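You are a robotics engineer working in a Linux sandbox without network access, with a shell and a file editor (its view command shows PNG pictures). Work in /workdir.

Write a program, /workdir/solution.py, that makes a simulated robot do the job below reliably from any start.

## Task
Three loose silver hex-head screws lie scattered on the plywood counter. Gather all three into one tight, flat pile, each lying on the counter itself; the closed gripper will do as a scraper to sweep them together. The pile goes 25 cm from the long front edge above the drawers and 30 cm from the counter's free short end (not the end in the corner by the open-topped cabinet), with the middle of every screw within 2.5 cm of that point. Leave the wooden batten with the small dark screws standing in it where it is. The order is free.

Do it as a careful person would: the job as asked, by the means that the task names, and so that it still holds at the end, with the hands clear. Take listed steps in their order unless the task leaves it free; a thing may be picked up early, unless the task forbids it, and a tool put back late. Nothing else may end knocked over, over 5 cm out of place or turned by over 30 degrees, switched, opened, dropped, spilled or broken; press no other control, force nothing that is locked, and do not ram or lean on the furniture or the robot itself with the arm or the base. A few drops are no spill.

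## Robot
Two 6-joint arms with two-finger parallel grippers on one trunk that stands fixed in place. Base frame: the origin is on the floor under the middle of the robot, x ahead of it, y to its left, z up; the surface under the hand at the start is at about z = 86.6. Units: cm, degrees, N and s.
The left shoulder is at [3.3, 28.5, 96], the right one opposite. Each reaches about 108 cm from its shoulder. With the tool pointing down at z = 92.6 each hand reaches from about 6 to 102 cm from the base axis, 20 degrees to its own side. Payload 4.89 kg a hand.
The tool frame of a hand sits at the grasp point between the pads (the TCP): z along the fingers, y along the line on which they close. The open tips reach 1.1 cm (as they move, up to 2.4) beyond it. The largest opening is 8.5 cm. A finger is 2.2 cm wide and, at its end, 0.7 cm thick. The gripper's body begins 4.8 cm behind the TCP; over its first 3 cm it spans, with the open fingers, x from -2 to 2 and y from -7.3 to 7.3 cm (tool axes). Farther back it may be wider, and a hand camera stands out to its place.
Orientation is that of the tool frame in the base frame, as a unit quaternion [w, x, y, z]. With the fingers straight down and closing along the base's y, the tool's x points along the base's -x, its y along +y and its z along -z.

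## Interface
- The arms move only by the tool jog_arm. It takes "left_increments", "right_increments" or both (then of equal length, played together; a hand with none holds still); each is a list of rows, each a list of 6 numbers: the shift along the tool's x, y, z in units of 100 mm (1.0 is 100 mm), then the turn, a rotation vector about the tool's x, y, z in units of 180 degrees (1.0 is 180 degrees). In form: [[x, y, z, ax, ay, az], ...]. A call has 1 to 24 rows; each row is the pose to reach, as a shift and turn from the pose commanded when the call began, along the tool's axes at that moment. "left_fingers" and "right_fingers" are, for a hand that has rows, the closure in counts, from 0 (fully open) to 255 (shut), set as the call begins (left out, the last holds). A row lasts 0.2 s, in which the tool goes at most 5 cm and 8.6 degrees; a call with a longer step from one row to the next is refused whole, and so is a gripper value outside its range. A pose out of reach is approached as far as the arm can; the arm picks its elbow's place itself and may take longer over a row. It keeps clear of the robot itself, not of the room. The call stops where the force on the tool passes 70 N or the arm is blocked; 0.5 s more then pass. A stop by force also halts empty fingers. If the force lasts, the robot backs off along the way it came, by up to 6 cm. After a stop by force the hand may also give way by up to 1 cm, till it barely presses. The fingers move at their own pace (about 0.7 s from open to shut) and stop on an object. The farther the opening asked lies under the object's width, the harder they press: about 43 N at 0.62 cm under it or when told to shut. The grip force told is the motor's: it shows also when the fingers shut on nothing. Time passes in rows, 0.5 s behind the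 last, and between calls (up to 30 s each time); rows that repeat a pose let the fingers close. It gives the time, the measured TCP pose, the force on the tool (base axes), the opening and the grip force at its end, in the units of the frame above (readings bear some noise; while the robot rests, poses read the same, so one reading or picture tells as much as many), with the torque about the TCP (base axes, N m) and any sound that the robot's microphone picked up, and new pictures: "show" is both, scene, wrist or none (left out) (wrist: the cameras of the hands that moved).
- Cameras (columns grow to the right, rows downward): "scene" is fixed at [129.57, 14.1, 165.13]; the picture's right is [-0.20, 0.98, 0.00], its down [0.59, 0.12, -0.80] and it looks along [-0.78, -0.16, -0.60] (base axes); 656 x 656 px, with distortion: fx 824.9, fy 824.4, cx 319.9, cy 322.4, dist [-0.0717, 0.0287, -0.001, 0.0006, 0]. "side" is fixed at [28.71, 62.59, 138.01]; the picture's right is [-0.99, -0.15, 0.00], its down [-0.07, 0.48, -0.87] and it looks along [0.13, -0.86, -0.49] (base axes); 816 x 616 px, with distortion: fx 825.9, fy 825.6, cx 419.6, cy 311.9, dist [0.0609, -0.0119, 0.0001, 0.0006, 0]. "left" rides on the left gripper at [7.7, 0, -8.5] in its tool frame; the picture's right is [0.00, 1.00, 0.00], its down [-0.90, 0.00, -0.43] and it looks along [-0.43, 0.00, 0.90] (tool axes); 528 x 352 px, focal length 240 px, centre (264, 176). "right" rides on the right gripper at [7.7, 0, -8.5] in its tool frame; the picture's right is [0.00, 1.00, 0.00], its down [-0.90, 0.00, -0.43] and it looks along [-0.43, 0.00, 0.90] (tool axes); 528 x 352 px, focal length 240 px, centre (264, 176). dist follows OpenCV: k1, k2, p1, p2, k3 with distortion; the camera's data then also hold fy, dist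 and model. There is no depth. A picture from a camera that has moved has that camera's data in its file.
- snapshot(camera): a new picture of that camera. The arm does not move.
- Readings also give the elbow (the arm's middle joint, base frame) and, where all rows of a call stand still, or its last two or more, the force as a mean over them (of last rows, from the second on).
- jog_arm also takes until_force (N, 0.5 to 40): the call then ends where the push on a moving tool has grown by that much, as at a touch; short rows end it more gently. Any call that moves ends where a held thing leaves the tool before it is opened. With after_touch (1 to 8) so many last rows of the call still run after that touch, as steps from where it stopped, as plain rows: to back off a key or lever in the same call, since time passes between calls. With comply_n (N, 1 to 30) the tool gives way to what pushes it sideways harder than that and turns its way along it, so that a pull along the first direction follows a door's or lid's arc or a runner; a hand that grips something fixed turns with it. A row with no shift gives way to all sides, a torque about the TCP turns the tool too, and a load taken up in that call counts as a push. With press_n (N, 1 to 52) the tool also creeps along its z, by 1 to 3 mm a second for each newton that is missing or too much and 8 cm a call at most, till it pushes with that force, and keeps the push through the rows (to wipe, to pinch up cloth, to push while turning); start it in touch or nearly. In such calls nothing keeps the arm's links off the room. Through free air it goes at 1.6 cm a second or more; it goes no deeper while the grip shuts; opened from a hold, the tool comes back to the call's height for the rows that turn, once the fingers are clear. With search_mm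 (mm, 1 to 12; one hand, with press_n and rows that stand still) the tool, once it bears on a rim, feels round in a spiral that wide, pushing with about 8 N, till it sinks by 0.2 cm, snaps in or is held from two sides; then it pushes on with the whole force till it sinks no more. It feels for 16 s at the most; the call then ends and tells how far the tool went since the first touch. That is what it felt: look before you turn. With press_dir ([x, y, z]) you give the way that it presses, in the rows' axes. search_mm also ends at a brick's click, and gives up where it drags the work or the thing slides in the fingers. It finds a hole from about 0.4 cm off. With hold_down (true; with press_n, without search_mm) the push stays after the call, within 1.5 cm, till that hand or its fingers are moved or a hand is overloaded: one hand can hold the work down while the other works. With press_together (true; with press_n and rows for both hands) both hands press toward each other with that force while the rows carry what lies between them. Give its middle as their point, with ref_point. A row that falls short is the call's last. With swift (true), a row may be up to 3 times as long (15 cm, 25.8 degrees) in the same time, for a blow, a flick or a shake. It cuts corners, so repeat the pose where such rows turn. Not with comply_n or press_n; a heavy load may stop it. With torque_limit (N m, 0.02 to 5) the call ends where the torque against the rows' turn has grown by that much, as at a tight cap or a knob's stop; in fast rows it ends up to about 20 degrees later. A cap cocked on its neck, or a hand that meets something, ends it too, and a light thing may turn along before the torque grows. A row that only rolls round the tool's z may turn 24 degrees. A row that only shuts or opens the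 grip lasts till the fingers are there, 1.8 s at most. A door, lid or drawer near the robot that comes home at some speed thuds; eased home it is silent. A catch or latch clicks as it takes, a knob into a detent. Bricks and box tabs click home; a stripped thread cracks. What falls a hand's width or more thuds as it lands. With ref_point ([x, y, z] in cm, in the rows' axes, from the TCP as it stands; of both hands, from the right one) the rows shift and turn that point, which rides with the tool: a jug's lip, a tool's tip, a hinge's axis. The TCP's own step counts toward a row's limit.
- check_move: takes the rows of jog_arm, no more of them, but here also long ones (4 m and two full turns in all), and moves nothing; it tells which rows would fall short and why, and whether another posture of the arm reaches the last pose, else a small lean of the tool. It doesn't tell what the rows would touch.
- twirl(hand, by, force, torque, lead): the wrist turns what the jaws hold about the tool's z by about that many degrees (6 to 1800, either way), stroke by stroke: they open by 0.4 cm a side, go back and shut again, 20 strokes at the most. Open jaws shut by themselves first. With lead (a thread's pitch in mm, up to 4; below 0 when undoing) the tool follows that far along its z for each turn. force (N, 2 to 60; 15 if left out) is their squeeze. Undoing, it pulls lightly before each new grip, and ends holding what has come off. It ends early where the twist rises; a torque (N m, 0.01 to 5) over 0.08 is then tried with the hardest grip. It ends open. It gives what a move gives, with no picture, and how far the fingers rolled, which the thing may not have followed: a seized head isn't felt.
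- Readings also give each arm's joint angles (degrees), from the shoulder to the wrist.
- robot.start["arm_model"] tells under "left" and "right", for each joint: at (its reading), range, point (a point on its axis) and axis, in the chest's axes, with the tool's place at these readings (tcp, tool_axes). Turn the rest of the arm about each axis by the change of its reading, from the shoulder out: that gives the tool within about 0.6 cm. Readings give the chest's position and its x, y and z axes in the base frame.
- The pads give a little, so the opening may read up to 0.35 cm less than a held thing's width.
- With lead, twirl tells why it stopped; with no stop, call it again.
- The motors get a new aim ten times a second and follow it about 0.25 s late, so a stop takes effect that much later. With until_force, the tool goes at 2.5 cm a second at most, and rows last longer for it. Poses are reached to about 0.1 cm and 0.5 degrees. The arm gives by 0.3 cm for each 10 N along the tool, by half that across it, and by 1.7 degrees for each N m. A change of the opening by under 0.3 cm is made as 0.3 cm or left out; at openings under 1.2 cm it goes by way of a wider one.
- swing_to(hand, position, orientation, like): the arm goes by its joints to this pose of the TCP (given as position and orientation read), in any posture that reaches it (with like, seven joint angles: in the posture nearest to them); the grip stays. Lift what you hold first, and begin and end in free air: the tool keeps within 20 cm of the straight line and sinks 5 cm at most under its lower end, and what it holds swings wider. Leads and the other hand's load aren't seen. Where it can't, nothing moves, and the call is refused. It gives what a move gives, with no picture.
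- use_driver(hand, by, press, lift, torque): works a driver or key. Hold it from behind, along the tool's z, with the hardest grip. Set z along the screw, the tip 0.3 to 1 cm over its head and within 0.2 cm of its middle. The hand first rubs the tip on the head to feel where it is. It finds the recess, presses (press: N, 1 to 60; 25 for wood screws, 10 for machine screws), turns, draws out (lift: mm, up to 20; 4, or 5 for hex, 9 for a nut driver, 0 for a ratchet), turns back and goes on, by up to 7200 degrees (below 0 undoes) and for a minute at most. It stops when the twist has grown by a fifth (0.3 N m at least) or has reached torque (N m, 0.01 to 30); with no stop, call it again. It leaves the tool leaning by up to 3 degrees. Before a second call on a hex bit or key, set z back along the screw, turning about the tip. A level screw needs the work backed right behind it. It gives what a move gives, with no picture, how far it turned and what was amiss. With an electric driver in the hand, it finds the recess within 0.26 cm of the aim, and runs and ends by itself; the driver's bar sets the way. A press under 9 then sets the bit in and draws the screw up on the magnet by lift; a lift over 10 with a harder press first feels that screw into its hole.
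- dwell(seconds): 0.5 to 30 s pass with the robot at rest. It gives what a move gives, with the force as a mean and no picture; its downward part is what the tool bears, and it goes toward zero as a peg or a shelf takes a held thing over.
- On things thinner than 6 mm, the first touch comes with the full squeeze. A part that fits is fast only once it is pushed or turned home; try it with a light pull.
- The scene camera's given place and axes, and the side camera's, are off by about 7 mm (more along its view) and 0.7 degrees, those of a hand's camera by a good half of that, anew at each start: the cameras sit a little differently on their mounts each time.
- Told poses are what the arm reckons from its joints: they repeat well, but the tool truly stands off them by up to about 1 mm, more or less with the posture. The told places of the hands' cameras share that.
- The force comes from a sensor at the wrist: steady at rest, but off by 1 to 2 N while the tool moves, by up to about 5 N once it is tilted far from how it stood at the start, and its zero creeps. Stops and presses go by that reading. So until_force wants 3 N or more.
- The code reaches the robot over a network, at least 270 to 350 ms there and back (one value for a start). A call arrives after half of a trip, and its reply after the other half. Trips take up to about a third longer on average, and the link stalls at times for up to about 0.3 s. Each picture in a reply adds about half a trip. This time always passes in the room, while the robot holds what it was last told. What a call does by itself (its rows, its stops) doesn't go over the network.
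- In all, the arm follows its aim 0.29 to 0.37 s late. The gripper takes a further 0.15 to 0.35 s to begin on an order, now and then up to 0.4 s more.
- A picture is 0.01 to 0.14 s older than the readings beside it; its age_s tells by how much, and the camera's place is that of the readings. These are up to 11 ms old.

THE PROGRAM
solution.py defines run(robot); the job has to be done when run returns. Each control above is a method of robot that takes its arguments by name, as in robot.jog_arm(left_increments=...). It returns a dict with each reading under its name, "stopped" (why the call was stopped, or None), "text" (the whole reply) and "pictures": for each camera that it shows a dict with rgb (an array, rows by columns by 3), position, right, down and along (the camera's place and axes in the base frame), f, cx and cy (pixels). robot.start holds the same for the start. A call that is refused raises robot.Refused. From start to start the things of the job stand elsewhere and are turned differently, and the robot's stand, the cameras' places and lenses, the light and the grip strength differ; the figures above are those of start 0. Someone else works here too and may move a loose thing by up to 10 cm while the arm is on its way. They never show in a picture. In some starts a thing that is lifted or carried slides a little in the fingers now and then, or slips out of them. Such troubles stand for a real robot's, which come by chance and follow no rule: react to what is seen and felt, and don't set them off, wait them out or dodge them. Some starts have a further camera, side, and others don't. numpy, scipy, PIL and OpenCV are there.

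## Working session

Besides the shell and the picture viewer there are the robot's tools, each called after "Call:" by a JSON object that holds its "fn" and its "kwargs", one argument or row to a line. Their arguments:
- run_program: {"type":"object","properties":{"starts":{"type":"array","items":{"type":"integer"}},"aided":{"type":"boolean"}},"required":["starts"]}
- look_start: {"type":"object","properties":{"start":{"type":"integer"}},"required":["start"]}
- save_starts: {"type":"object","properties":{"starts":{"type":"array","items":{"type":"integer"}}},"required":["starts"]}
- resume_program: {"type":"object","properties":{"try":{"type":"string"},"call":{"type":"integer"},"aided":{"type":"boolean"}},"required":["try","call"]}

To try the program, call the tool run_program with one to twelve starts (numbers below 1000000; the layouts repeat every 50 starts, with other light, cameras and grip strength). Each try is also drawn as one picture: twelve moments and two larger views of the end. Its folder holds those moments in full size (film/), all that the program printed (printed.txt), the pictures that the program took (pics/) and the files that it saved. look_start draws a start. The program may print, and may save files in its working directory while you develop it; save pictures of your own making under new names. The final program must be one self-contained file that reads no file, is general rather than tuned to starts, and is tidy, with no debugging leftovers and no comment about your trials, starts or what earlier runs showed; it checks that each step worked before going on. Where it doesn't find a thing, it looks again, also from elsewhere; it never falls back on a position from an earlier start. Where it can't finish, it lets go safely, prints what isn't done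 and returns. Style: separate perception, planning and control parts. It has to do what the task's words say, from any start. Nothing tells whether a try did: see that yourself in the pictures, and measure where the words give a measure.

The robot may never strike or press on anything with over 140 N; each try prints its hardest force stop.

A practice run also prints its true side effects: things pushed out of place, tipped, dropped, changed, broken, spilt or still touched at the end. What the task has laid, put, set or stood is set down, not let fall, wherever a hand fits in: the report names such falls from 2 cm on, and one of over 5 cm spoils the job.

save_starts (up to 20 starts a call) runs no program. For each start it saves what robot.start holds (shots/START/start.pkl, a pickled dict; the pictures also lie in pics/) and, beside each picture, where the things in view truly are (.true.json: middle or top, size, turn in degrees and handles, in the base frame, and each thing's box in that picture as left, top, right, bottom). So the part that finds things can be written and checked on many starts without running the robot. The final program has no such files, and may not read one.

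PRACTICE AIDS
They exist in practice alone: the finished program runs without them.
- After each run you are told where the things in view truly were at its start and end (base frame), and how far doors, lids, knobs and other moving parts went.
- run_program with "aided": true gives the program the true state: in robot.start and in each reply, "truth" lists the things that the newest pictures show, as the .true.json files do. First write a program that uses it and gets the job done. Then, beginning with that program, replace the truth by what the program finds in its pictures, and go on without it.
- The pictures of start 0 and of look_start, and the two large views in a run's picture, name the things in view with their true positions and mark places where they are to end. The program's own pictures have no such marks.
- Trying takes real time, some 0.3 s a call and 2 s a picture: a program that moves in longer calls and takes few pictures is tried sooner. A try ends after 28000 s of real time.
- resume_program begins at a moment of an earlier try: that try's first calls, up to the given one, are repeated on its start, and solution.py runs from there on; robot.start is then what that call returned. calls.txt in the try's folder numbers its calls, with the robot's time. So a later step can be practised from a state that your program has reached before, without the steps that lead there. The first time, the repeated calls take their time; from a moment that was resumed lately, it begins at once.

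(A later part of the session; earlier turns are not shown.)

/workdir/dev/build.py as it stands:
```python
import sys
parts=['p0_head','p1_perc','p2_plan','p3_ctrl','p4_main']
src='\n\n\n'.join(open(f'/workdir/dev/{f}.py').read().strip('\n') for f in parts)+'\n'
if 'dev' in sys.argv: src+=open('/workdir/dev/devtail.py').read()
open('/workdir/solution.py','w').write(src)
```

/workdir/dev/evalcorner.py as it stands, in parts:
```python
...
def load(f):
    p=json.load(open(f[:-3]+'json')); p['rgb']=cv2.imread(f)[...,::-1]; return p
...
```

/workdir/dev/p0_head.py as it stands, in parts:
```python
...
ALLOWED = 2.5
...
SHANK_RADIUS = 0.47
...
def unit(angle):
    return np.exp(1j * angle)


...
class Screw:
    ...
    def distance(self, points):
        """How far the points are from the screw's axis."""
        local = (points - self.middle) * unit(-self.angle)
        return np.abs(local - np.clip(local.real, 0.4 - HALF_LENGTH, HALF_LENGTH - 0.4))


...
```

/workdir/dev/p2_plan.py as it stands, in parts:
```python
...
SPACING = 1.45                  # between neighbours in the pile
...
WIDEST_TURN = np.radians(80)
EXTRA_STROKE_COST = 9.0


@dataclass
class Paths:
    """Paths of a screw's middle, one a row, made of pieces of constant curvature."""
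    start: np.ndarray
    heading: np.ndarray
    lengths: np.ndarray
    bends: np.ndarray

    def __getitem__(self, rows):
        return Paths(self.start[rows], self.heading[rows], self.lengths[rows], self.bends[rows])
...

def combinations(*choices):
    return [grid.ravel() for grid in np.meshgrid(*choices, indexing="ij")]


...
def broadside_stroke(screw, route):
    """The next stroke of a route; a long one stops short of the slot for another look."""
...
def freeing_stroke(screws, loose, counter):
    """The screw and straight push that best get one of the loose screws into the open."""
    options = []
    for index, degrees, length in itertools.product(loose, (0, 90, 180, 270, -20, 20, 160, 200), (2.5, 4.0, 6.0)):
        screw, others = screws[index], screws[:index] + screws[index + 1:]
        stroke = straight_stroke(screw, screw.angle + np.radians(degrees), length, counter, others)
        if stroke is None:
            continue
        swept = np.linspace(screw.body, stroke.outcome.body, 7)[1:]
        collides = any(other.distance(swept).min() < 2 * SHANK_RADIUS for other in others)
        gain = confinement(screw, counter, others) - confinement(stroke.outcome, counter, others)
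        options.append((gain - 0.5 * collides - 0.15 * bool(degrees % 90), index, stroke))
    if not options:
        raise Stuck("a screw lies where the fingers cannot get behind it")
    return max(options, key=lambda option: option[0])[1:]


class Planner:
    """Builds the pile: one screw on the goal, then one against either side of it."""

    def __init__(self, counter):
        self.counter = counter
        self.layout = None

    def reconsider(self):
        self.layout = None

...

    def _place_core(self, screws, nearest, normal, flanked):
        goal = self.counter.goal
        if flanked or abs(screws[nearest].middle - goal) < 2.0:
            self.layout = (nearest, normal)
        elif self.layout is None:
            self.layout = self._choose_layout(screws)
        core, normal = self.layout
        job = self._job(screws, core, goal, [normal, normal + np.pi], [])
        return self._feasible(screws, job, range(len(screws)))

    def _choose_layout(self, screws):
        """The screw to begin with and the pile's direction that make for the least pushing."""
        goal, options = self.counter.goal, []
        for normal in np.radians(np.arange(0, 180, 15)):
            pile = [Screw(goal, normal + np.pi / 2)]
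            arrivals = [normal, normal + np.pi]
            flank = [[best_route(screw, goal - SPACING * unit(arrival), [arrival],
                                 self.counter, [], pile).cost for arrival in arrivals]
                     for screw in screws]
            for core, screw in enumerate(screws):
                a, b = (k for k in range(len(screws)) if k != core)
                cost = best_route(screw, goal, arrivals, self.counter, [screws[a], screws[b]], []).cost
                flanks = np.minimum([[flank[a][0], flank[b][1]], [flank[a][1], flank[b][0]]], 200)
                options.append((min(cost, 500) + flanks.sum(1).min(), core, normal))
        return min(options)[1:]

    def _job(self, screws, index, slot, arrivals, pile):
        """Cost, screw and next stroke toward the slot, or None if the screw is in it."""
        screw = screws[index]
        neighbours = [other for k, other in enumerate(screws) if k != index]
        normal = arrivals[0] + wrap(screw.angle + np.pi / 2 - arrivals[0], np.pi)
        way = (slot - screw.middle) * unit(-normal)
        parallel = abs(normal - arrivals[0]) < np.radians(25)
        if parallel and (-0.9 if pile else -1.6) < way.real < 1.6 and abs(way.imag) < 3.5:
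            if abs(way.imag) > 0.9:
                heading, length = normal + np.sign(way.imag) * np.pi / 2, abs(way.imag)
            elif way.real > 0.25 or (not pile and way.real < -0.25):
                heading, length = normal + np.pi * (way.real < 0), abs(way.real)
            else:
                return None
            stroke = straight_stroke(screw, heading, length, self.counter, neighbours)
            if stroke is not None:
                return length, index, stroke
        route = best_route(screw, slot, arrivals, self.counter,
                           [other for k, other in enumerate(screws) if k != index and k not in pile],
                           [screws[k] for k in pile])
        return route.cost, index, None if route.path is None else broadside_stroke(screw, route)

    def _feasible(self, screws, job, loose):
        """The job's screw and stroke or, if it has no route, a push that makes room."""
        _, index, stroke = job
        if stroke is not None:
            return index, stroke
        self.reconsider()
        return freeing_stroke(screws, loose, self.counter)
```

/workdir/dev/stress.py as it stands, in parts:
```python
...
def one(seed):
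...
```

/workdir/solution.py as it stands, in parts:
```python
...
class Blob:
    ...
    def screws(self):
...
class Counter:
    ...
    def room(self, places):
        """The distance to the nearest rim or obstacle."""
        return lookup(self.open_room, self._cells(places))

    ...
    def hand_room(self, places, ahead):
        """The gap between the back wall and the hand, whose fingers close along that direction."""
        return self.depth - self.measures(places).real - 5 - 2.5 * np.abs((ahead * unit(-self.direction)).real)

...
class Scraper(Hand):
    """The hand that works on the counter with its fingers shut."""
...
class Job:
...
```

```bash
cd /workdir && python3 - <<'E'
p='dev/p2_plan.py'; s=open(p).read()
a=s.index("        options = []\n        for sides in itertools.permutations(rest):")
b=s.index("    def _place_core")
s=s[:a]+'''        first, second = ([self._job(screws, k, goal - SPACING * unit(arrival), [arrival], set(piled) - {k})
                          for arrival in (normal, normal + np.pi)] for k in rest)
        options = []
        for a, b in itertools.product(range(2), repeat=2):
            jobs = sorted((job for job in (first[a], second[b]) if job), key=lambda job: job.cost)
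            if jobs:
                options.append((SHOVE_COST * (a == b) + sum(min(job.cost, NO_ROUTE) for job in jobs), jobs))
            elif a != b:
                return None if lie_flat(screws) else freeing_stroke(screws, piled, self.counter)
        _, jobs = min(options, key=lambda option: option[0])
        return self._feasible(screws, jobs[0], [job.index for job in jobs])

'''+s[b:]
s=s.replace("EXTRA_STROKE_COST = 9.0\n","""EXTRA_STROKE_COST = 9.0
SHOVE_COST = 40.0               # for coming from the side of the pile that is taken, shoving it along
NO_ROUTE = 500.0
SURE = ALLOWED - 0.6            # near enough to the goal, given the errors of measuring
""")
s=s.replace('''def combinations(*choices):''','''@dataclass
class Move:
    """What it takes to get a screw into a slot."""
    cost: float
    index: int
    stroke: Stroke      # the first one; None if there is no route


def combinations(*choices):''')
s=s.replace('''class Planner:
''','''def lie_flat(screws):
    """Whether no screw lies across another."""
    return all(one.distance(other.body).min() > SHANK_RADIUS for one, other in itertools.permutations(screws, 2))


class Planner:
''')
s=s.replace("options.append((min(cost, 500) + flanks.sum(1).min(), core, normal))","options.append((min(cost, NO_ROUTE) + flanks.sum(1).min(), core, normal))")
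s=s.replace("[flank[a][1], flank[b][0]]], 200)","[flank[a][1], flank[b][0]]], 0.4 * NO_ROUTE)")
s=s.replace("            if abs(way.imag) > 0.9:\n","            if abs(way.imag) > (0.9 if abs(screw.middle - self.counter.goal) < SURE else 0.3):\n")
s=s.replace("return length, index, stroke","return Move(length, index, stroke)")
s=s.replace("return route.cost, index, None if route.path is None else broadside_stroke(screw, route)","return Move(route.cost, index, None if route.path is None else broadside_stroke(screw, route))")
s=s.replace('''        _, index, stroke = job
        if stroke is not None:
            return index, stroke
''','''        if job.stroke is not None:
            return job.index, job.stroke
''')
s=s.replace('"""Cost, screw and next stroke toward the slot, or None if the screw is in it."""','"""The move toward the slot, or None if the screw is in it."""')
s=s.replace("The job's screw and stroke","The move's screw and stroke")
import re
s=re.sub(r'\bjobs\b','moves',s); s=re.sub(r'\bjob\b','move',s); s=s.replace('_job(','_move(')
open(p,'w').write(s)
E
sed -n '/^class Planner/,$p' dev/p2_plan.py; time python3 dev/stress.py 0 600
```

```text
class Planner:
    """Builds the pile: one screw on the goal, then one against either side of it."""

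    def __init__(self, counter):
        self.counter = counter
        self.layout = None

    def reconsider(self):
        self.layout = None

    def next_stroke(self, screws):
        """The screw to push and its stroke, or None when the pile is complete."""
        goal = self.counter.goal
        core = min(range(len(screws)), key=lambda k: abs(screws[k].middle - goal))
        rest = [k for k in range(len(screws)) if k != core]
        normal = screws[core].angle + np.pi / 2
        off = (screws[core].middle - goal) * unit(-normal)
        piled = [core] + [k for k in rest if abs(screws[k].middle - goal) < 3.0]
        flanked = len(piled) > 1
        if abs(off.real) > (1.2 if flanked else 0.4) or abs(off.imag) > 0.9:
            return self._place_core(screws, core, normal, flanked)

        first, second = ([self._move(screws, k, goal - SPACING * unit(arrival), [arrival], set(piled) - {k})
                          for arrival in (normal, normal + np.pi)] for k in rest)
        options = []
        for a, b in itertools.product(range(2), repeat=2):
            moves = sorted((move for move in (first[a], second[b]) if move), key=lambda move: move.cost)
            if moves:
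                options.append((SHOVE_COST * (a == b) + sum(min(move.cost, NO_ROUTE) for move in moves), moves))
            elif a != b:
                return None if lie_flat(screws) else freeing_stroke(screws, piled, self.counter)
        _, moves = min(options, key=lambda option: option[0])
        return self._feasible(screws, moves[0], [move.index for move in moves])

    def _place_core(self, screws, nearest, normal, flanked):
        goal = self.counter.goal
        if flanked or abs(screws[nearest].middle - goal) < 2.0:
            self.layout = (nearest, normal)
        elif self.layout is None:
            self.layout = self._choose_layout(screws)
        core, normal = self.layout
        move = self._move(screws, core, goal, [normal, normal + np.pi], [])
        return self._feasible(screws, move, range(len(screws)))

    def _choose_layout(self, screws):
        """The screw to begin with and the pile's direction that make for the least pushing."""
        goal, options = self.counter.goal, []
        for normal in np.radians(np.arange(0, 180, 15)):
            pile = [Screw(goal, normal + np.pi / 2)]
            arrivals = [normal, normal + np.pi]
            flank = [[best_route(screw, goal - SPACING * unit(arrival), [arrival],
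                                 self.counter, [], pile).cost for arrival in arrivals]
                     for screw in screws]
            for core, screw in enumerate(screws):
                a, b = (k for k in range(len(screws)) if k != core)
                cost = best_route(screw, goal, arrivals, self.counter, [screws[a], screws[b]], []).cost
                flanks = np.minimum([[flank[a][0], flank[b][1]], [flank[a][1], flank[b][0]]], 0.4 * NO_ROUTE)
                options.append((min(cost, NO_ROUTE) + flanks.sum(1).min(), core, normal))
        return min(options)[1:]

    def _move(self, screws, index, slot, arrivals, pile):
        """The move toward the slot, or None if the screw is in it."""
        screw = screws[index]
        neighbours = [other for k, other in enumerate(screws) if k != index]
        normal = arrivals[0] + wrap(screw.angle + np.pi / 2 - arrivals[0], np.pi)
        way = (slot - screw.middle) * unit(-normal)
        parallel = abs(normal - arrivals[0]) < np.radians(25)
        if parallel and (-0.9 if pile else -1.6) < way.real < 1.6 and abs(way.imag) < 3.5:
            if abs(way.imag) > (0.9 if abs(screw.middle - self.counter.goal) < SURE else 0.3):
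                heading, length = normal + np.sign(way.imag) * np.pi / 2, abs(way.imag)
            elif way.real > 0.25 or (not pile and way.real < -0.25):
                heading, length = normal + np.pi * (way.real < 0), abs(way.real)
            else:
                return None
            stroke = straight_stroke(screw, heading, length, self.counter, neighbours)
            if stroke is not None:
                return Move(length, index, stroke)
        route = best_route(screw, slot, arrivals, self.counter,
                           [other for k, other in enumerate(screws) if k != index and k not in pile],
                           [screws[k] for k in pile])
        return Move(route.cost, index, None if route.path is None else broadside_stroke(screw, route))

    def _feasible(self, screws, move, loose):
        """The move's screw and stroke or, if it has no route, a push that makes room."""
        if move.stroke is not None:
            return move.index, move.stroke
        self.reconsider()
        return freeing_stroke(screws, loose, self.counter)
0 mean 10.0 maxd 1.80 []
1 mean 9.6 maxd 1.79 []
2 mean 10.2 maxd 1.74 [(2, 24, ''), (505, 20, '')]
3 mean 10.6 maxd 1.76 [(33, 32, ''), (81, 19, '')]
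4 mean 10.2 maxd 1.74 [(19, -1, ''), (107, -1, ''), (180, -1, ''), (219, -1, ''), (307, -1, ''), (404, -1, ''), (507, -1, '')]
real	2m44.526s
user	5m21.144s
sys	0m2.963s
```

```bash
cd /workdir && python3 dev/build.py dev && python3 -c "import ast;ast.parse(open('solution.py').read())"
```

```text
(no output)
```

Call:
{"fn": "run_program", "kwargs": {
  "starts": [10,11,12,13,19,20],
  "aided": true
}}

```text
start 10: the program ran to its end; ended at 262 s after 78 calls; force stops 0; side effects: none; picture: runs/013_start10/film.png
truly, at the start (base frame, cm): lag screw middle [30.9, -16.6, 87.3], turned 110.0 degrees; lag screw middle [29.0, 9.3, 87.3], turned 110.0 degrees; lag screw middle [56.0, 0.2, 87.3], turned 110.0 degrees; first cleat screw middle [50.8, 19.0, 92.2], slid to 0.0 (shut 0.0, open 1.8); second cleat screw middle [50.3, 29.0, 92.2], slid to 0.0 (shut 0.0, open 1.8); cabinet cleat middle [50.0, 34.0, 88.5], turned 93.0 degrees; third cleat screw middle [49.7, 39.0, 92.2], slid to 0.0 (shut 0.0, open 1.8); fourth cleat screw middle [49.2, 49.0, 92.2], slid to 0.0 (shut 0.0, open 1.8); end cabinet drawer middle [42.7, 3.0, 74.4], slid to 0.0 (shut 0.0, open 42.0)
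truly, at the end (base frame, cm): lag screw middle [44.7, -5.4, 87.2], turned 96.0 degrees; lag screw middle [45.9, -4.8, 87.3], turned -82.0 degrees; lag screw middle [47.3, -5.0, 87.2], turned 101.0 degrees; fourth cleat screw middle [49.2, 49.0, 92.2], slid to 0.0 (shut 0.0, open 1.8); first cleat screw middle [50.8, 19.0, 92.2], slid to 0.0 (shut 0.0, open 1.8); third cleat screw middle [49.7, 39.0, 92.2], slid to 0.0 (shut 0.0, open 1.8); cabinet cleat middle [50.0, 34.0, 88.5], turned 93.0 degrees; second cleat screw middle [50.3, 29.0, 92.2], slid to 0.0 (shut 0.0, open 1.8); end cabinet drawer middle [42.7, 3.0, 74.4], slid to 0.0 (shut 0.0, open 42.0); knob cabinet top drawer middle [42.9, 59.0, 75.6], slid to 0.0 (shut 0.0, open 42.0)
truly, parts that move: first cleat screw slides from 0 (shut) to 18 (open) mm: 0 at the start, 0 to 0 on the way, 0 at the end; second cleat screw slides from 0 (shut) to 18 (open) mm: 0 at the start, 0 to 0 on the way, 0 at the end; third cleat screw slides from 0 (shut) to 18 (open) mm: 0 at the start, 0 to 0 on the way, 0 at the end; fourth cleat screw slides from 0 (shut) to 18 (open) mm: 0 at the start, 0 to 0 on the way, 0 at the end; end cabinet drawer slides from 0 (shut) to 420 (open) mm: 0 at the start, 0 to 0 on the way, 0 at the end; knob cabinet top drawer slides from 0 (shut) to 420 (open) mm: 0 at the start, 0 to 0 on the way, 0 at the end
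 L6 T37 hs-1 e 0.0 0.1 0 -13.6,17.2/-33
 L10 T45 hs+1 e -0.2 0.4 -2 -14.3,9.6/10
 L10 T28 hs+1 e -0.2 0.1 -2 -11.0,3.0/35
 L11 T45 hs+1 e -0.1 -0.0 -2 -4.5,-0.5/78
 L7 T22 hs+1 e -0.1 0.4 -2 -0.1,0.1/98
 L9 T17 hs+1 e -0.0 0.5 2 5.9,1.4/-51
 L7 T-30 hs+1 e 0.0 -0.3 -2 1.4,0.0/-83
 L10 T48 hs-1 e 0.1 0.4 2 -10.8,-6.1/-20
 L10 T-50 hs-1 e -0.0 0.3 1 -6.0,-0.8/-68
 L7 T-14 hs-1 e 0.1 -0.4 0 -1.3,-0.4/-82
Done: the screws lie 0.1, 1.4, 1.4 cm from the goal.
goal (45.97-4.83j) depth 61.5 level 86.59 pics 26

start 11: the program ran to its end; ended at 218 s after 67 calls; force stops 0; side effects: none; picture: runs/013_start11/film.png
truly, at the start (base frame, cm): lag screw middle [38.0, -9.8, 87.3], turned 110.0 degrees; kitchen sub-top top [53.0, 80.0, 86.6], turned 90.0 degrees; lag screw middle [35.9, 5.9, 87.3], turned 110.0 degrees; lag screw middle [60.7, -2.6, 87.3], turned 110.0 degrees; first cleat screw middle [50.8, 13.6, 92.2], slid to 0.0 (shut 0.0, open 1.8); second cleat screw middle [50.3, 23.6, 92.2], slid to 0.0 (shut 0.0, open 1.8); cabinet cleat middle [50.0, 28.6, 88.5], turned 93.0 degrees; third cleat screw middle [49.7, 33.6, 92.2], slid to 0.0 (shut 0.0, open 1.8); fourth cleat screw middle [49.2, 43.6, 92.2], slid to 0.0 (shut 0.0, open 1.8); hammer middle [89.0, 15.0, 104.6], turned 92.0 degrees; end cabinet drawer middle [42.7, -2.0, 74.4], slid to 0.0 (shut 0.0, open 42.0)
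truly, at the end (base frame, cm): lag screw middle [44.7, -9.9, 87.3], turned -94.0 degrees; kitchen sub-top top [53.0, 80.0, 86.6], turned 90.0 degrees; lag screw middle [47.5, -9.6, 87.3], turned 91.0 degrees; lag screw middle [46.1, -9.8, 87.2], turned 84.0 degrees; fourth cleat screw middle [49.2, 43.6, 92.2], slid to 0.0 (shut 0.0, open 1.8); first cleat screw middle [50.8, 13.6, 92.2], slid to 0.0 (shut 0.0, open 1.8); third cleat screw middle [49.7, 33.6, 92.2], slid to 0.0 (shut 0.0, open 1.8); end cabinet drawer middle [42.7, -2.0, 74.4], slid to 0.0 (shut 0.0, open 42.0); second cleat screw middle [50.3, 23.6, 92.2], slid to 0.0 (shut 0.0, open 1.8); cabinet cleat middle [50.0, 28.6, 88.5], turned 93.0 degrees; knob cabinet top drawer middle [42.9, 54.0, 75.6], slid to 0.0 (shut 0.0, open 42.0)
truly, parts that move: first cleat screw slides from 0 (shut) to 18 (open) mm: 0 at the start, 0 to 0 on the way, 0 at the end; second cleat screw slides from 0 (shut) to 18 (open) mm: 0 at the start, 0 to 0 on the way, 0 at the end; third cleat screw slides from 0 (shut) to 18 (open) mm: 0 at the start, 0 to 0 on the way, 0 at the end; fourth cleat screw slides from 0 (shut) to 18 (open) mm: 0 at the start, 0 to 0 on the way, 0 at the end; end cabinet drawer slides from 0 (shut) to 420 (open) mm: 0 at the start, 0 to 0 on the way, 0 at the end; knob cabinet top drawer slides from 0 (shut) to 420 (open) mm: 0 at the start, 0 to 0 on the way, 0 at the end
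 L5 T-30 hs-1 e 0.0 0.2 2 -4.4,0.7/-98
 L6 T3 hs-1 e -0.1 0.0 1 -0.1,0.3/-94
 L8 T39 hs+1 e -0.0 0.2 -2 10.7,3.4/-34
 L8 T-43 hs+1 e -0.0 -0.3 -2 5.9,0.4/-79
 L6 T-10 hs+1 e -0.1 -0.3 -2 1.5,0.4/-91
 L10 T60 hs+1 e -0.1 -0.1 -1 -14.7,10.6/-11
 L10 T60 hs+1 e 0.0 -0.0 -1 -12.4,3.9/48
 L10 T29 hs+1 e 0.0 -0.1 -2 -5.9,0.4/75
 L6 T11 hs+1 e 0.1 0.2 -1 -1.3,0.1/85
Done: the screws lie 1.3, 0.2, 1.5 cm from the goal.
goal (46.05-9.99j) depth 61.75 level 86.59 pics 21

start 12: the program ran to its end; ended at 220 s after 66 calls; force stops 0; side effects: none; picture: runs/013_start12/film.png
truly, at the start (base frame, cm): lag screw middle [36.4, -8.2, 87.3], turned 110.0 degrees; lag screw middle [34.7, 10.0, 87.3], turned 110.0 degrees; lag screw middle [69.1, 0.0, 87.3], turned 110.0 degrees; first cleat screw middle [54.4, 20.0, 92.2], slid to 0.0 (shut 0.0, open 1.8); second cleat screw middle [53.9, 30.0, 92.2], slid to 0.0 (shut 0.0, open 1.8); cabinet cleat middle [53.6, 35.0, 88.5], turned 93.0 degrees; third cleat screw middle [53.3, 40.0, 92.2], slid to 0.0 (shut 0.0, open 1.8); hammer middle [94.0, 15.0, 104.6], turned 92.0 degrees; fourth cleat screw middle [52.8, 50.0, 92.2], slid to 0.0 (shut 0.0, open 1.8); cabinet hinge middle [55.2, -21.0, 72.1], turned -171.0 degrees; cabinet hinge middle [71.1, -21.0, 72.1], turned 3.0 degrees; end cabinet drawer middle [47.7, -2.0, 74.4], slid to 0.0 (shut 0.0, open 42.0)
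truly, at the end (base frame, cm): lag screw middle [49.6, -9.0, 87.3], turned 77.0 degrees; lag screw middle [52.3, -10.2, 87.2], turned 82.0 degrees; lag screw middle [51.1, -9.8, 87.3], turned 76.0 degrees; fourth cleat screw middle [52.8, 50.0, 92.2], slid to 0.0 (shut 0.0, open 1.8); third cleat screw middle [53.3, 40.0, 92.2], slid to 0.0 (shut 0.0, open 1.8); first cleat screw middle [54.4, 20.0, 92.2], slid to 0.0 (shut 0.0, open 1.8); cabinet cleat middle [53.6, 35.0, 88.5], turned 93.0 degrees; second cleat screw middle [53.9, 30.0, 92.2], slid to 0.0 (shut 0.0, open 1.8); end cabinet drawer middle [47.7, -2.0, 74.4], slid to 0.0 (shut 0.0, open 42.0); cabinet hinge middle [55.2, -21.0, 72.1], turned -171.0 degrees; knob cabinet top drawer middle [47.9, 54.0, 75.6], slid to 0.0 (shut 0.0, open 42.0); cabinet hinge middle [71.1, -21.0, 72.1], turned 3.0 degrees
truly, parts that move: first cleat screw slides from 0 (shut) to 18 (open) mm: 0 at the start, 0 to 0 on the way, 0 at the end; second cleat screw slides from 0 (shut) to 18 (open) mm: 0 at the start, 0 to 0 on the way, 0 at the end; third cleat screw slides from 0 (shut) to 18 (open) mm: 0 at the start, 0 to 0 on the way, 0 at the end; fourth cleat screw slides from 0 (shut) to 18 (open) mm: 0 at the start, 0 to 0 on the way, 0 at the end; end cabinet drawer slides from 0 (shut) to 420 (open) mm: 0 at the start, 0 to 0 on the way, 0 at the end; knob cabinet top drawer slides from 0 (shut) to 420 (open) mm: 0 at the start, 0 to 0 on the way, 0 at the end
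 L12 T-74 hs-1 e -0.0 0.1 3 -8.4,17.6/-141
 L11 T-37 hs-1 e -0.1 -0.1 2 -6.9,9.5/-176
 L10 T43 hs-1 e -0.0 0.4 2 -3.6,2.5/-132
 L6 T27 hs-1 e -0.0 -0.0 1 0.0,0.2/-104
 L11 T-29 hs-1 e -0.1 -0.1 1 -5.9,1.4/-98
 L7 T-2 hs-1 e -0.0 0.3 1 -1.3,0.9/-100
 L11 T45 hs+1 e 0.0 0.2 -2 12.8,3.4/-28
 L12 T-63 hs+1 e 0.0 -0.3 -2 5.8,-0.9/-93
 L6 T-9 hs+1 e 0.1 -0.1 2 1.3,-0.2/-100
Done: the screws lie 0.1, 1.6, 1.3 cm from the goal.
goal (51.03-9.91j) depth 61.25 level 86.62 pics 21

start 13: the program ran to its end; ended at 238 s after 73 calls; force stops 0; side effects: none; picture: runs/013_start13/film.png
truly, at the start (base frame, cm): lag screw middle [37.4, -12.2, 87.3], turned 110.0 degrees; kitchen sub-top top [58.0, 80.0, 86.6], turned 90.0 degrees; lag screw middle [39.0, 10.5, 87.3], turned 110.0 degrees; lag screw middle [65.8, 1.8, 87.3], turned 110.0 degrees; first cleat screw middle [55.8, 15.5, 92.2], slid to 0.0 (shut 0.0, open 1.8); second cleat screw middle [55.3, 25.5, 92.2], slid to 0.0 (shut 0.0, open 1.8); third cleat screw middle [54.7, 35.5, 92.2], slid to 0.0 (shut 0.0, open 1.8); cabinet cleat middle [55.0, 30.5, 88.5], turned 93.0 degrees; fourth cleat screw middle [54.2, 45.5, 92.2], slid to 0.0 (shut 0.0, open 1.8); hammer middle [94.0, 15.0, 104.6], turned 92.0 degrees; end cabinet drawer middle [47.7, -2.0, 74.4], slid to 0.0 (shut 0.0, open 42.0)
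truly, at the end (base frame, cm): lag screw middle [49.6, -9.9, 87.1], turned -75.0 degrees; kitchen sub-top top [58.0, 80.0, 86.6], turned 90.0 degrees; lag screw middle [52.5, -9.3, 87.3], turned 110.0 degrees; lag screw middle [51.0, -9.6, 87.3], turned 106.0 degrees; fourth cleat screw middle [54.2, 45.5, 92.2], slid to 0.0 (shut 0.0, open 1.8); first cleat screw middle [55.8, 15.5, 92.2], slid to 0.0 (shut 0.0, open 1.8); third cleat screw middle [54.7, 35.5, 92.2], slid to 0.0 (shut 0.0, open 1.8); end cabinet drawer middle [47.7, -2.0, 74.4], slid to 0.0 (shut 0.0, open 42.0); second cleat screw middle [55.3, 25.5, 92.2], slid to 0.0 (shut 0.0, open 1.8); cabinet cleat middle [55.0, 30.5, 88.5], turned 93.0 degrees; knob cabinet top drawer middle [47.9, 54.0, 75.6], slid to 0.0 (shut 0.0, open 42.0)
truly, parts that move: first cleat screw slides from 0 (shut) to 18 (open) mm: 0 at the start, 0 to 0 on the way, 0 at the end; second cleat screw slides from 0 (shut) to 18 (open) mm: 0 at the start, 0 to 0 on the way, 0 at the end; third cleat screw slides from 0 (shut) to 18 (open) mm: 0 at the start, 0 to 0 on the way, 0 at the end; fourth cleat screw slides from 0 (shut) to 18 (open) mm: 0 at the start, 0 to 0 on the way, 0 at the end; end cabinet drawer slides from 0 (shut) to 420 (open) mm: 0 at the start, 0 to 0 on the way, 0 at the end; knob cabinet top drawer slides from 0 (shut) to 420 (open) mm: 0 at the start, 0 to 0 on the way, 0 at the end
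 L11 T-11 hs-1 e 0.0 -0.1 0 -4.3,-1.2/-81
 L6 T6 hs-1 e -0.1 0.4 1 -0.2,0.4/-74
 L9 T40 hs+1 e -0.1 0.2 -2 10.2,7.0/-32
 L9 T-30 hs+1 e -0.1 -0.1 -1 5.7,1.9/-63
 L6 T-5 hs+1 e -0.1 -0.5 -2 1.3,0.7/-71
 L4 T20 hs-1 e 0.1 -0.1 -1 -9.9,21.9/-51
 L12 T32 hs+1 e -0.1 0.1 -2 -14.3,12.9/-21
 L13 T51 hs+1 e -0.1 -0.4 -1 -14.9,2.8/29
 L14 T65 hs+1 e -0.1 0.1 -4 -5.8,-1.4/90
 L6 T16 hs+1 e -0.0 0.3 -2 -1.5,-0.1/104
Done: the screws lie 0.3, 1.5, 1.5 cm from the goal.
goal (51.2-9.96j) depth 61.25 level 86.60 pics 22

start 19: the program ran to its end; ended at 260 s after 78 calls; force stops 0; side effects: none; picture: runs/013_start19/film.png
truly, at the start (base frame, cm): lag screw middle [37.0, -13.9, 87.3], turned 110.0 degrees; lag screw middle [33.8, 16.7, 87.3], turned 110.0 degrees; lag screw middle [69.9, 7.9, 87.3], turned 110.0 degrees; first cleat screw middle [55.8, 25.3, 92.2], slid to 0.0 (shut 0.0, open 1.8); second cleat screw middle [55.3, 35.3, 92.2], slid to 0.0 (shut 0.0, open 1.8); cabinet cleat middle [55.0, 40.3, 88.5], turned 93.0 degrees; third cleat screw middle [54.7, 45.3, 92.2], slid to 0.0 (shut 0.0, open 1.8); fourth cleat screw middle [54.2, 55.3, 92.2], slid to 0.0 (shut 0.0, open 1.8); end cabinet drawer middle [47.7, 8.0, 74.4], slid to 0.0 (shut 0.0, open 42.0)
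truly, at the end (base frame, cm): lag screw middle [50.5, -1.4, 87.1], turned 167.0 degrees; lag screw middle [50.9, 0.1, 87.3], turned -14.0 degrees; lag screw middle [51.3, 1.3, 87.2], turned 167.0 degrees; fourth cleat screw middle [54.2, 55.3, 92.2], slid to 0.0 (shut 0.0, open 1.8); first cleat screw middle [55.8, 25.3, 92.2], slid to 0.0 (shut 0.0, open 1.8); third cleat screw middle [54.7, 45.3, 92.2], slid to 0.0 (shut 0.0, open 1.8); second cleat screw middle [55.3, 35.3, 92.2], slid to 0.0 (shut 0.0, open 1.8); cabinet cleat middle [55.0, 40.3, 88.5], turned 93.0 degrees; end cabinet drawer middle [47.7, 8.0, 74.4], slid to 0.0 (shut 0.0, open 42.0); knob cabinet top drawer middle [47.9, 64.0, 75.6], slid to 0.0 (shut 0.0, open 42.0)
truly, parts that move: first cleat screw slides from 0 (shut) to 18 (open) mm: 0 at the start, 0 to 0 on the way, 0 at the end; second cleat screw slides from 0 (shut) to 18 (open) mm: 0 at the start, 0 to 0 on the way, 0 at the end; third cleat screw slides from 0 (shut) to 18 (open) mm: 0 at the start, 0 to 0 on the way, 0 at the end; fourth cleat screw slides from 0 (shut) to 18 (open) mm: 0 at the start, 0 to 0 on the way, 0 at the end; end cabinet drawer slides from 0 (shut) to 420 (open) mm: 0 at the start, 0 to 0 on the way, 0 at the end; knob cabinet top drawer slides from 0 (shut) to 420 (open) mm: 0 at the start, 0 to 0 on the way, 0 at the end
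 L10 T-45 hs-1 e -0.1 -0.3 3 -9.4,15.7/-114
 L10 T-18 hs-1 e -0.1 0.7 5 -1.5,12.5/-127
 L12 T-58 hs-1 e -0.0 -0.1 1 0.9,4.4/176
 L6 T-11 hs-1 e -0.1 -0.1 1 -0.1,0.1/166
 L9 T4 hs-1 e -0.1 0.4 7 -7.3,-10.5/-59
 L10 T33 hs-1 e -0.1 -0.1 1 -1.5,-5.9/-25
 L6 T11 hs-1 e -0.0 0.2 2 -0.6,-1.4/-12
 L13 T-34 hs+1 e 0.0 -1.1 -1 9.8,10.7/-106
 L8 T45 hs+1 e -0.0 -0.0 -1 4.5,10.1/-61
 L8 T46 hs+1 e -0.1 -0.1 -2 1.1,6.0/-18
 L6 T4 hs+1 e -0.0 0.3 -3 0.4,1.4/-16
Done: the screws lie 0.2, 1.5, 1.4 cm from the goal.
goal (50.95-0.03j) depth 61.5 level 86.60 pics 24

start 20: the program ran to its end; ended at 239 s after 72 calls; force stops 0; side effects: none; picture: runs/013_start20/film.png
truly, at the start (base frame, cm): lag screw middle [31.9, -14.4, 87.3], turned 110.0 degrees; lag screw middle [35.4, 9.3, 87.3], turned 110.0 degrees; lag screw middle [65.6, -0.3, 87.3], turned 110.0 degrees; first cleat screw middle [50.8, 20.0, 92.2], slid to 0.0 (shut 0.0, open 1.8); second cleat screw middle [50.3, 30.0, 92.2], slid to 0.0 (shut 0.0, open 1.8); cabinet cleat middle [50.0, 35.0, 88.5], turned 93.0 degrees; third cleat screw middle [49.7, 40.0, 92.2], slid to 0.0 (shut 0.0, open 1.8); hammer middle [89.0, 20.0, 104.6], turned 92.0 degrees; fourth cleat screw middle [49.2, 50.0, 92.2], slid to 0.0 (shut 0.0, open 1.8); carpenter pencil middle [88.9, 51.0, 103.3], turned 98.0 degrees; end cabinet drawer middle [42.7, 3.0, 74.4], slid to 0.0 (shut 0.0, open 42.0)
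truly, at the end (base frame, cm): lag screw middle [45.7, -4.7, 87.3], turned 102.0 degrees; lag screw middle [47.0, -3.9, 87.2], turned 103.0 degrees; lag screw middle [44.4, -5.0, 87.3], turned -81.0 degrees; fourth cleat screw middle [49.2, 50.0, 92.2], slid to 0.0 (shut 0.0, open 1.8); third cleat screw middle [49.7, 40.0, 92.2], slid to 0.0 (shut 0.0, open 1.8); first cleat screw middle [50.8, 20.0, 92.2], slid to 0.0 (shut 0.0, open 1.8); cabinet cleat middle [50.0, 35.0, 88.5], turned 93.0 degrees; second cleat screw middle [50.3, 30.0, 92.2], slid to 0.0 (shut 0.0, open 1.8); end cabinet drawer middle [42.7, 3.0, 74.4], slid to 0.0 (shut 0.0, open 42.0); knob cabinet top drawer middle [42.9, 59.0, 75.6], slid to 0.0 (shut 0.0, open 42.0)
truly, parts that move: first cleat screw slides from 0 (shut) to 18 (open) mm: 0 at the start, 0 to 0 on the way, 0 at the end; second cleat screw slides from 0 (shut) to 18 (open) mm: 0 at the start, 0 to 0 on the way, 0 at the end; third cleat screw slides from 0 (shut) to 18 (open) mm: 0 at the start, 0 to 0 on the way, 0 at the end; fourth cleat screw slides from 0 (shut) to 18 (open) mm: 0 at the start, 0 to 0 on the way, 0 at the end; end cabinet drawer slides from 0 (shut) to 420 (open) mm: 0 at the start, 0 to 0 on the way, 0 at the end; knob cabinet top drawer slides from 0 (shut) to 420 (open) mm: 0 at the start, 0 to 0 on the way, 0 at the end
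 L8 T29 hs-1 e -0.0 0.5 1 -9.5,-5.2/-41
 L9 T-25 hs-1 e -0.1 0.2 1 -4.5,-1.1/-64
 L6 T-11 hs-1 e -0.1 -0.1 0 -0.1,0.1/-75
 L8 T-7 hs+1 e 0.0 -0.4 -2 12.6,3.4/-80
 L8 T5 hs+1 e 0.1 0.1 -3 5.7,1.5/-77
 L6 T-1 hs+1 e 0.1 -0.4 -1 1.2,1.0/-80
 L10 T61 hs+1 e -0.0 -0.2 -2 -15.3,8.6/-10
 L10 T62 hs+1 e -0.2 0.1 -3 -12.8,2.1/49
 L11 T41 hs+1 e -0.2 0.0 -2 -6.0,-1.1/88
 L6 T10 hs+1 e -0.2 0.3 -2 -1.6,-0.3/96
Done: the screws lie 0.3, 1.6, 1.4 cm from the goal.
goal (45.78-4.73j) depth 61.25 level 86.63 pics 22
```

View /workdir/runs/013_start19/film.png

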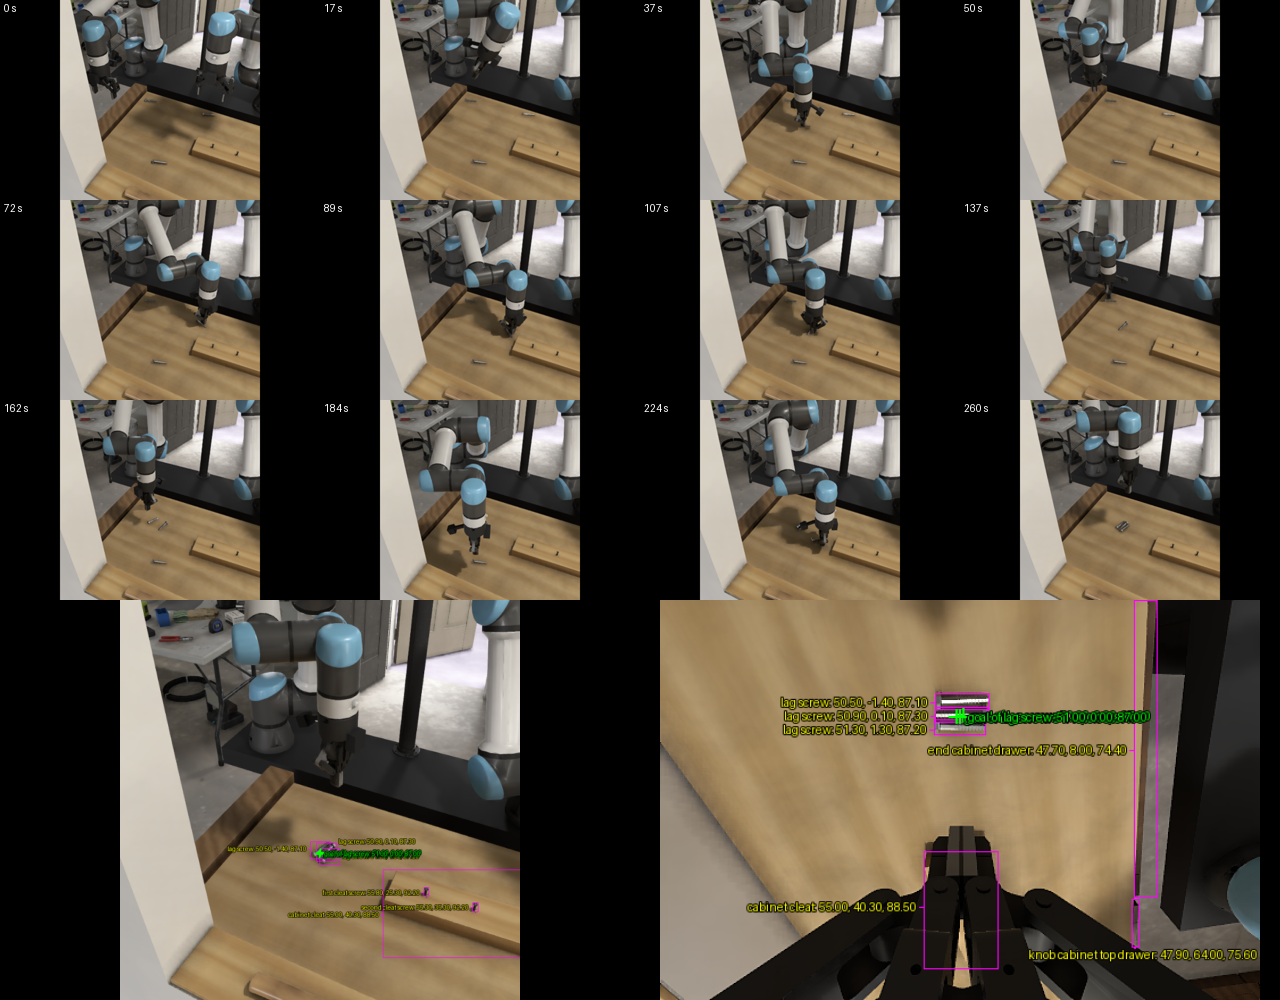

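```bash
cd /workdir && cat > dev/t.py <<'E'
import pickle,glob,itertools
exec(open('dev/p0_head.py').read())
for f in sorted(glob.glob('runs/01[03]_*/log.pkl')):
    L=pickle.load(open(f,'rb'))
    out=[]
    for e in L[-2:]:
        S=[Screw(**d) for d in e[4]]
        out.append([round(min(a.distance(b.body).min(),b.distance(a.body).min()),2) for a,b in itertools.combinations(S,2)])
    print(f,out)
print([t for t in L[-1][2] if t['name']=='lag screw'][0])
E
python3 dev/t.py
```

```text
runs/010_start8/log.pkl [[np.float64(1.32), np.float64(1.36), np.float64(2.62)], [np.float64(1.37), np.float64(1.29), np.float64(2.61)]]
runs/010_start9/log.pkl [[np.float64(1.17), np.float64(2.66), np.float64(1.48)], [np.float64(1.32), np.float64(2.62), np.float64(1.29)]]
runs/013_start10/log.pkl [[np.float64(1.33), np.float64(1.43), np.float64(2.76)], [np.float64(1.35), np.float64(1.42), np.float64(2.76)]]
runs/013_start11/log.pkl [[np.float64(1.23), np.float64(2.66), np.float64(1.41)], [np.float64(1.18), np.float64(2.58), np.float64(1.38)]]
runs/013_start12/log.pkl [[np.float64(1.51), np.float64(1.15), np.float64(2.81)], [np.float64(1.47), np.float64(1.17), np.float64(2.75)]]
runs/013_start13/log.pkl [[np.float64(1.34), np.float64(1.34), np.float64(2.68)], [np.float64(1.29), np.float64(1.39), np.float64(2.68)]]
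runs/013_start19/log.pkl [[np.float64(1.45), np.float64(1.28), np.float64(2.73)], [np.float64(1.43), np.float64(1.23), np.float64(2.67)]]
runs/013_start20/log.pkl [[np.float64(1.06), np.float64(1.48), np.float64(2.67)], [np.float64(1.03), np.float64(1.53), np.float64(2.69)]]
{'name': 'lag screw', 'centre': [45.7, -4.7, 87.3], 'size': [6.0, 1.6, 1.6], 'yaw': 102.0, 'tilt': 15, 'foot_top_z': [86.2, 88.4]}
```

```bash
cd /workdir && cat > dev/chaos.py <<'E'

_rng=None; _n=[0]; _events={}
_sw3=Scraper.sweep
def _chaos_sweep(self,st,c):
    global _rng
    if _rng is None:
        _rng=np.random.default_rng(int(abs(self.robot.start['right_position'][0])*1000)+SEED)
        for k,kind in zip(_rng.choice(np.arange(0,10),4,replace=False),KINDS): _events[int(k)]=kind
    kind=_events.get(_n[0]); _n[0]+=1; j=_job[0]
    if kind:
        for _ in range(200):
            if kind=='far': d=_rng.uniform(6,10)*unit(_rng.uniform(0,7))
            elif kind=='near': d=_rng.uniform(1.5,3)*unit(_rng.uniform(0,7))
            elif kind=='land': d=(2.5+1j*_rng.uniform(-2,2))*unit(st.headings[0])
            else: d=0
            P=st.places+d
            if c.room(P).min()>4 and c.hand_room(P,unit(st.headings)).min()>1: break
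        else: d=0
        if kind=='other':
            k=int(np.argmax([abs(s.middle-st.outcome.middle) for s in j.screws])); s=j.screws[k]
            for _ in range(200):
                m=s.middle+10*unit(_rng.uniform(0,7))
                if c.room(m)>4 and c.hand_room(m,1)>3: break
            j.screws[k]=Screw(m,s.angle,s.doubt); print('CHAOS belief',np.round(s.middle-c.goal,1),'->',np.round(m-c.goal,1))
        else:
            print('CHAOS',kind,np.round(d,1)); st.places=st.places+d; st.outcome=Screw(st.outcome.middle+d,st.outcome.angle)
    return _sw3(self,st,c)
Scraper.sweep=_chaos_sweep
_fs=freeing_stroke
def freeing_stroke(*a):
    print('freeing'); return _fs(*a)
_sfa=Job.see_from_above
def _sfa2(self,*a):
    if _n[0]: print('search',a)
    return _sfa(self,*a)
Job.see_from_above=_sfa2
E
python3 dev/build.py dev && (echo; echo "SEED=0; KINDS=('far','near','land','other')"; cat dev/chaos.py) >> solution.py
```

```text
(no output)
```

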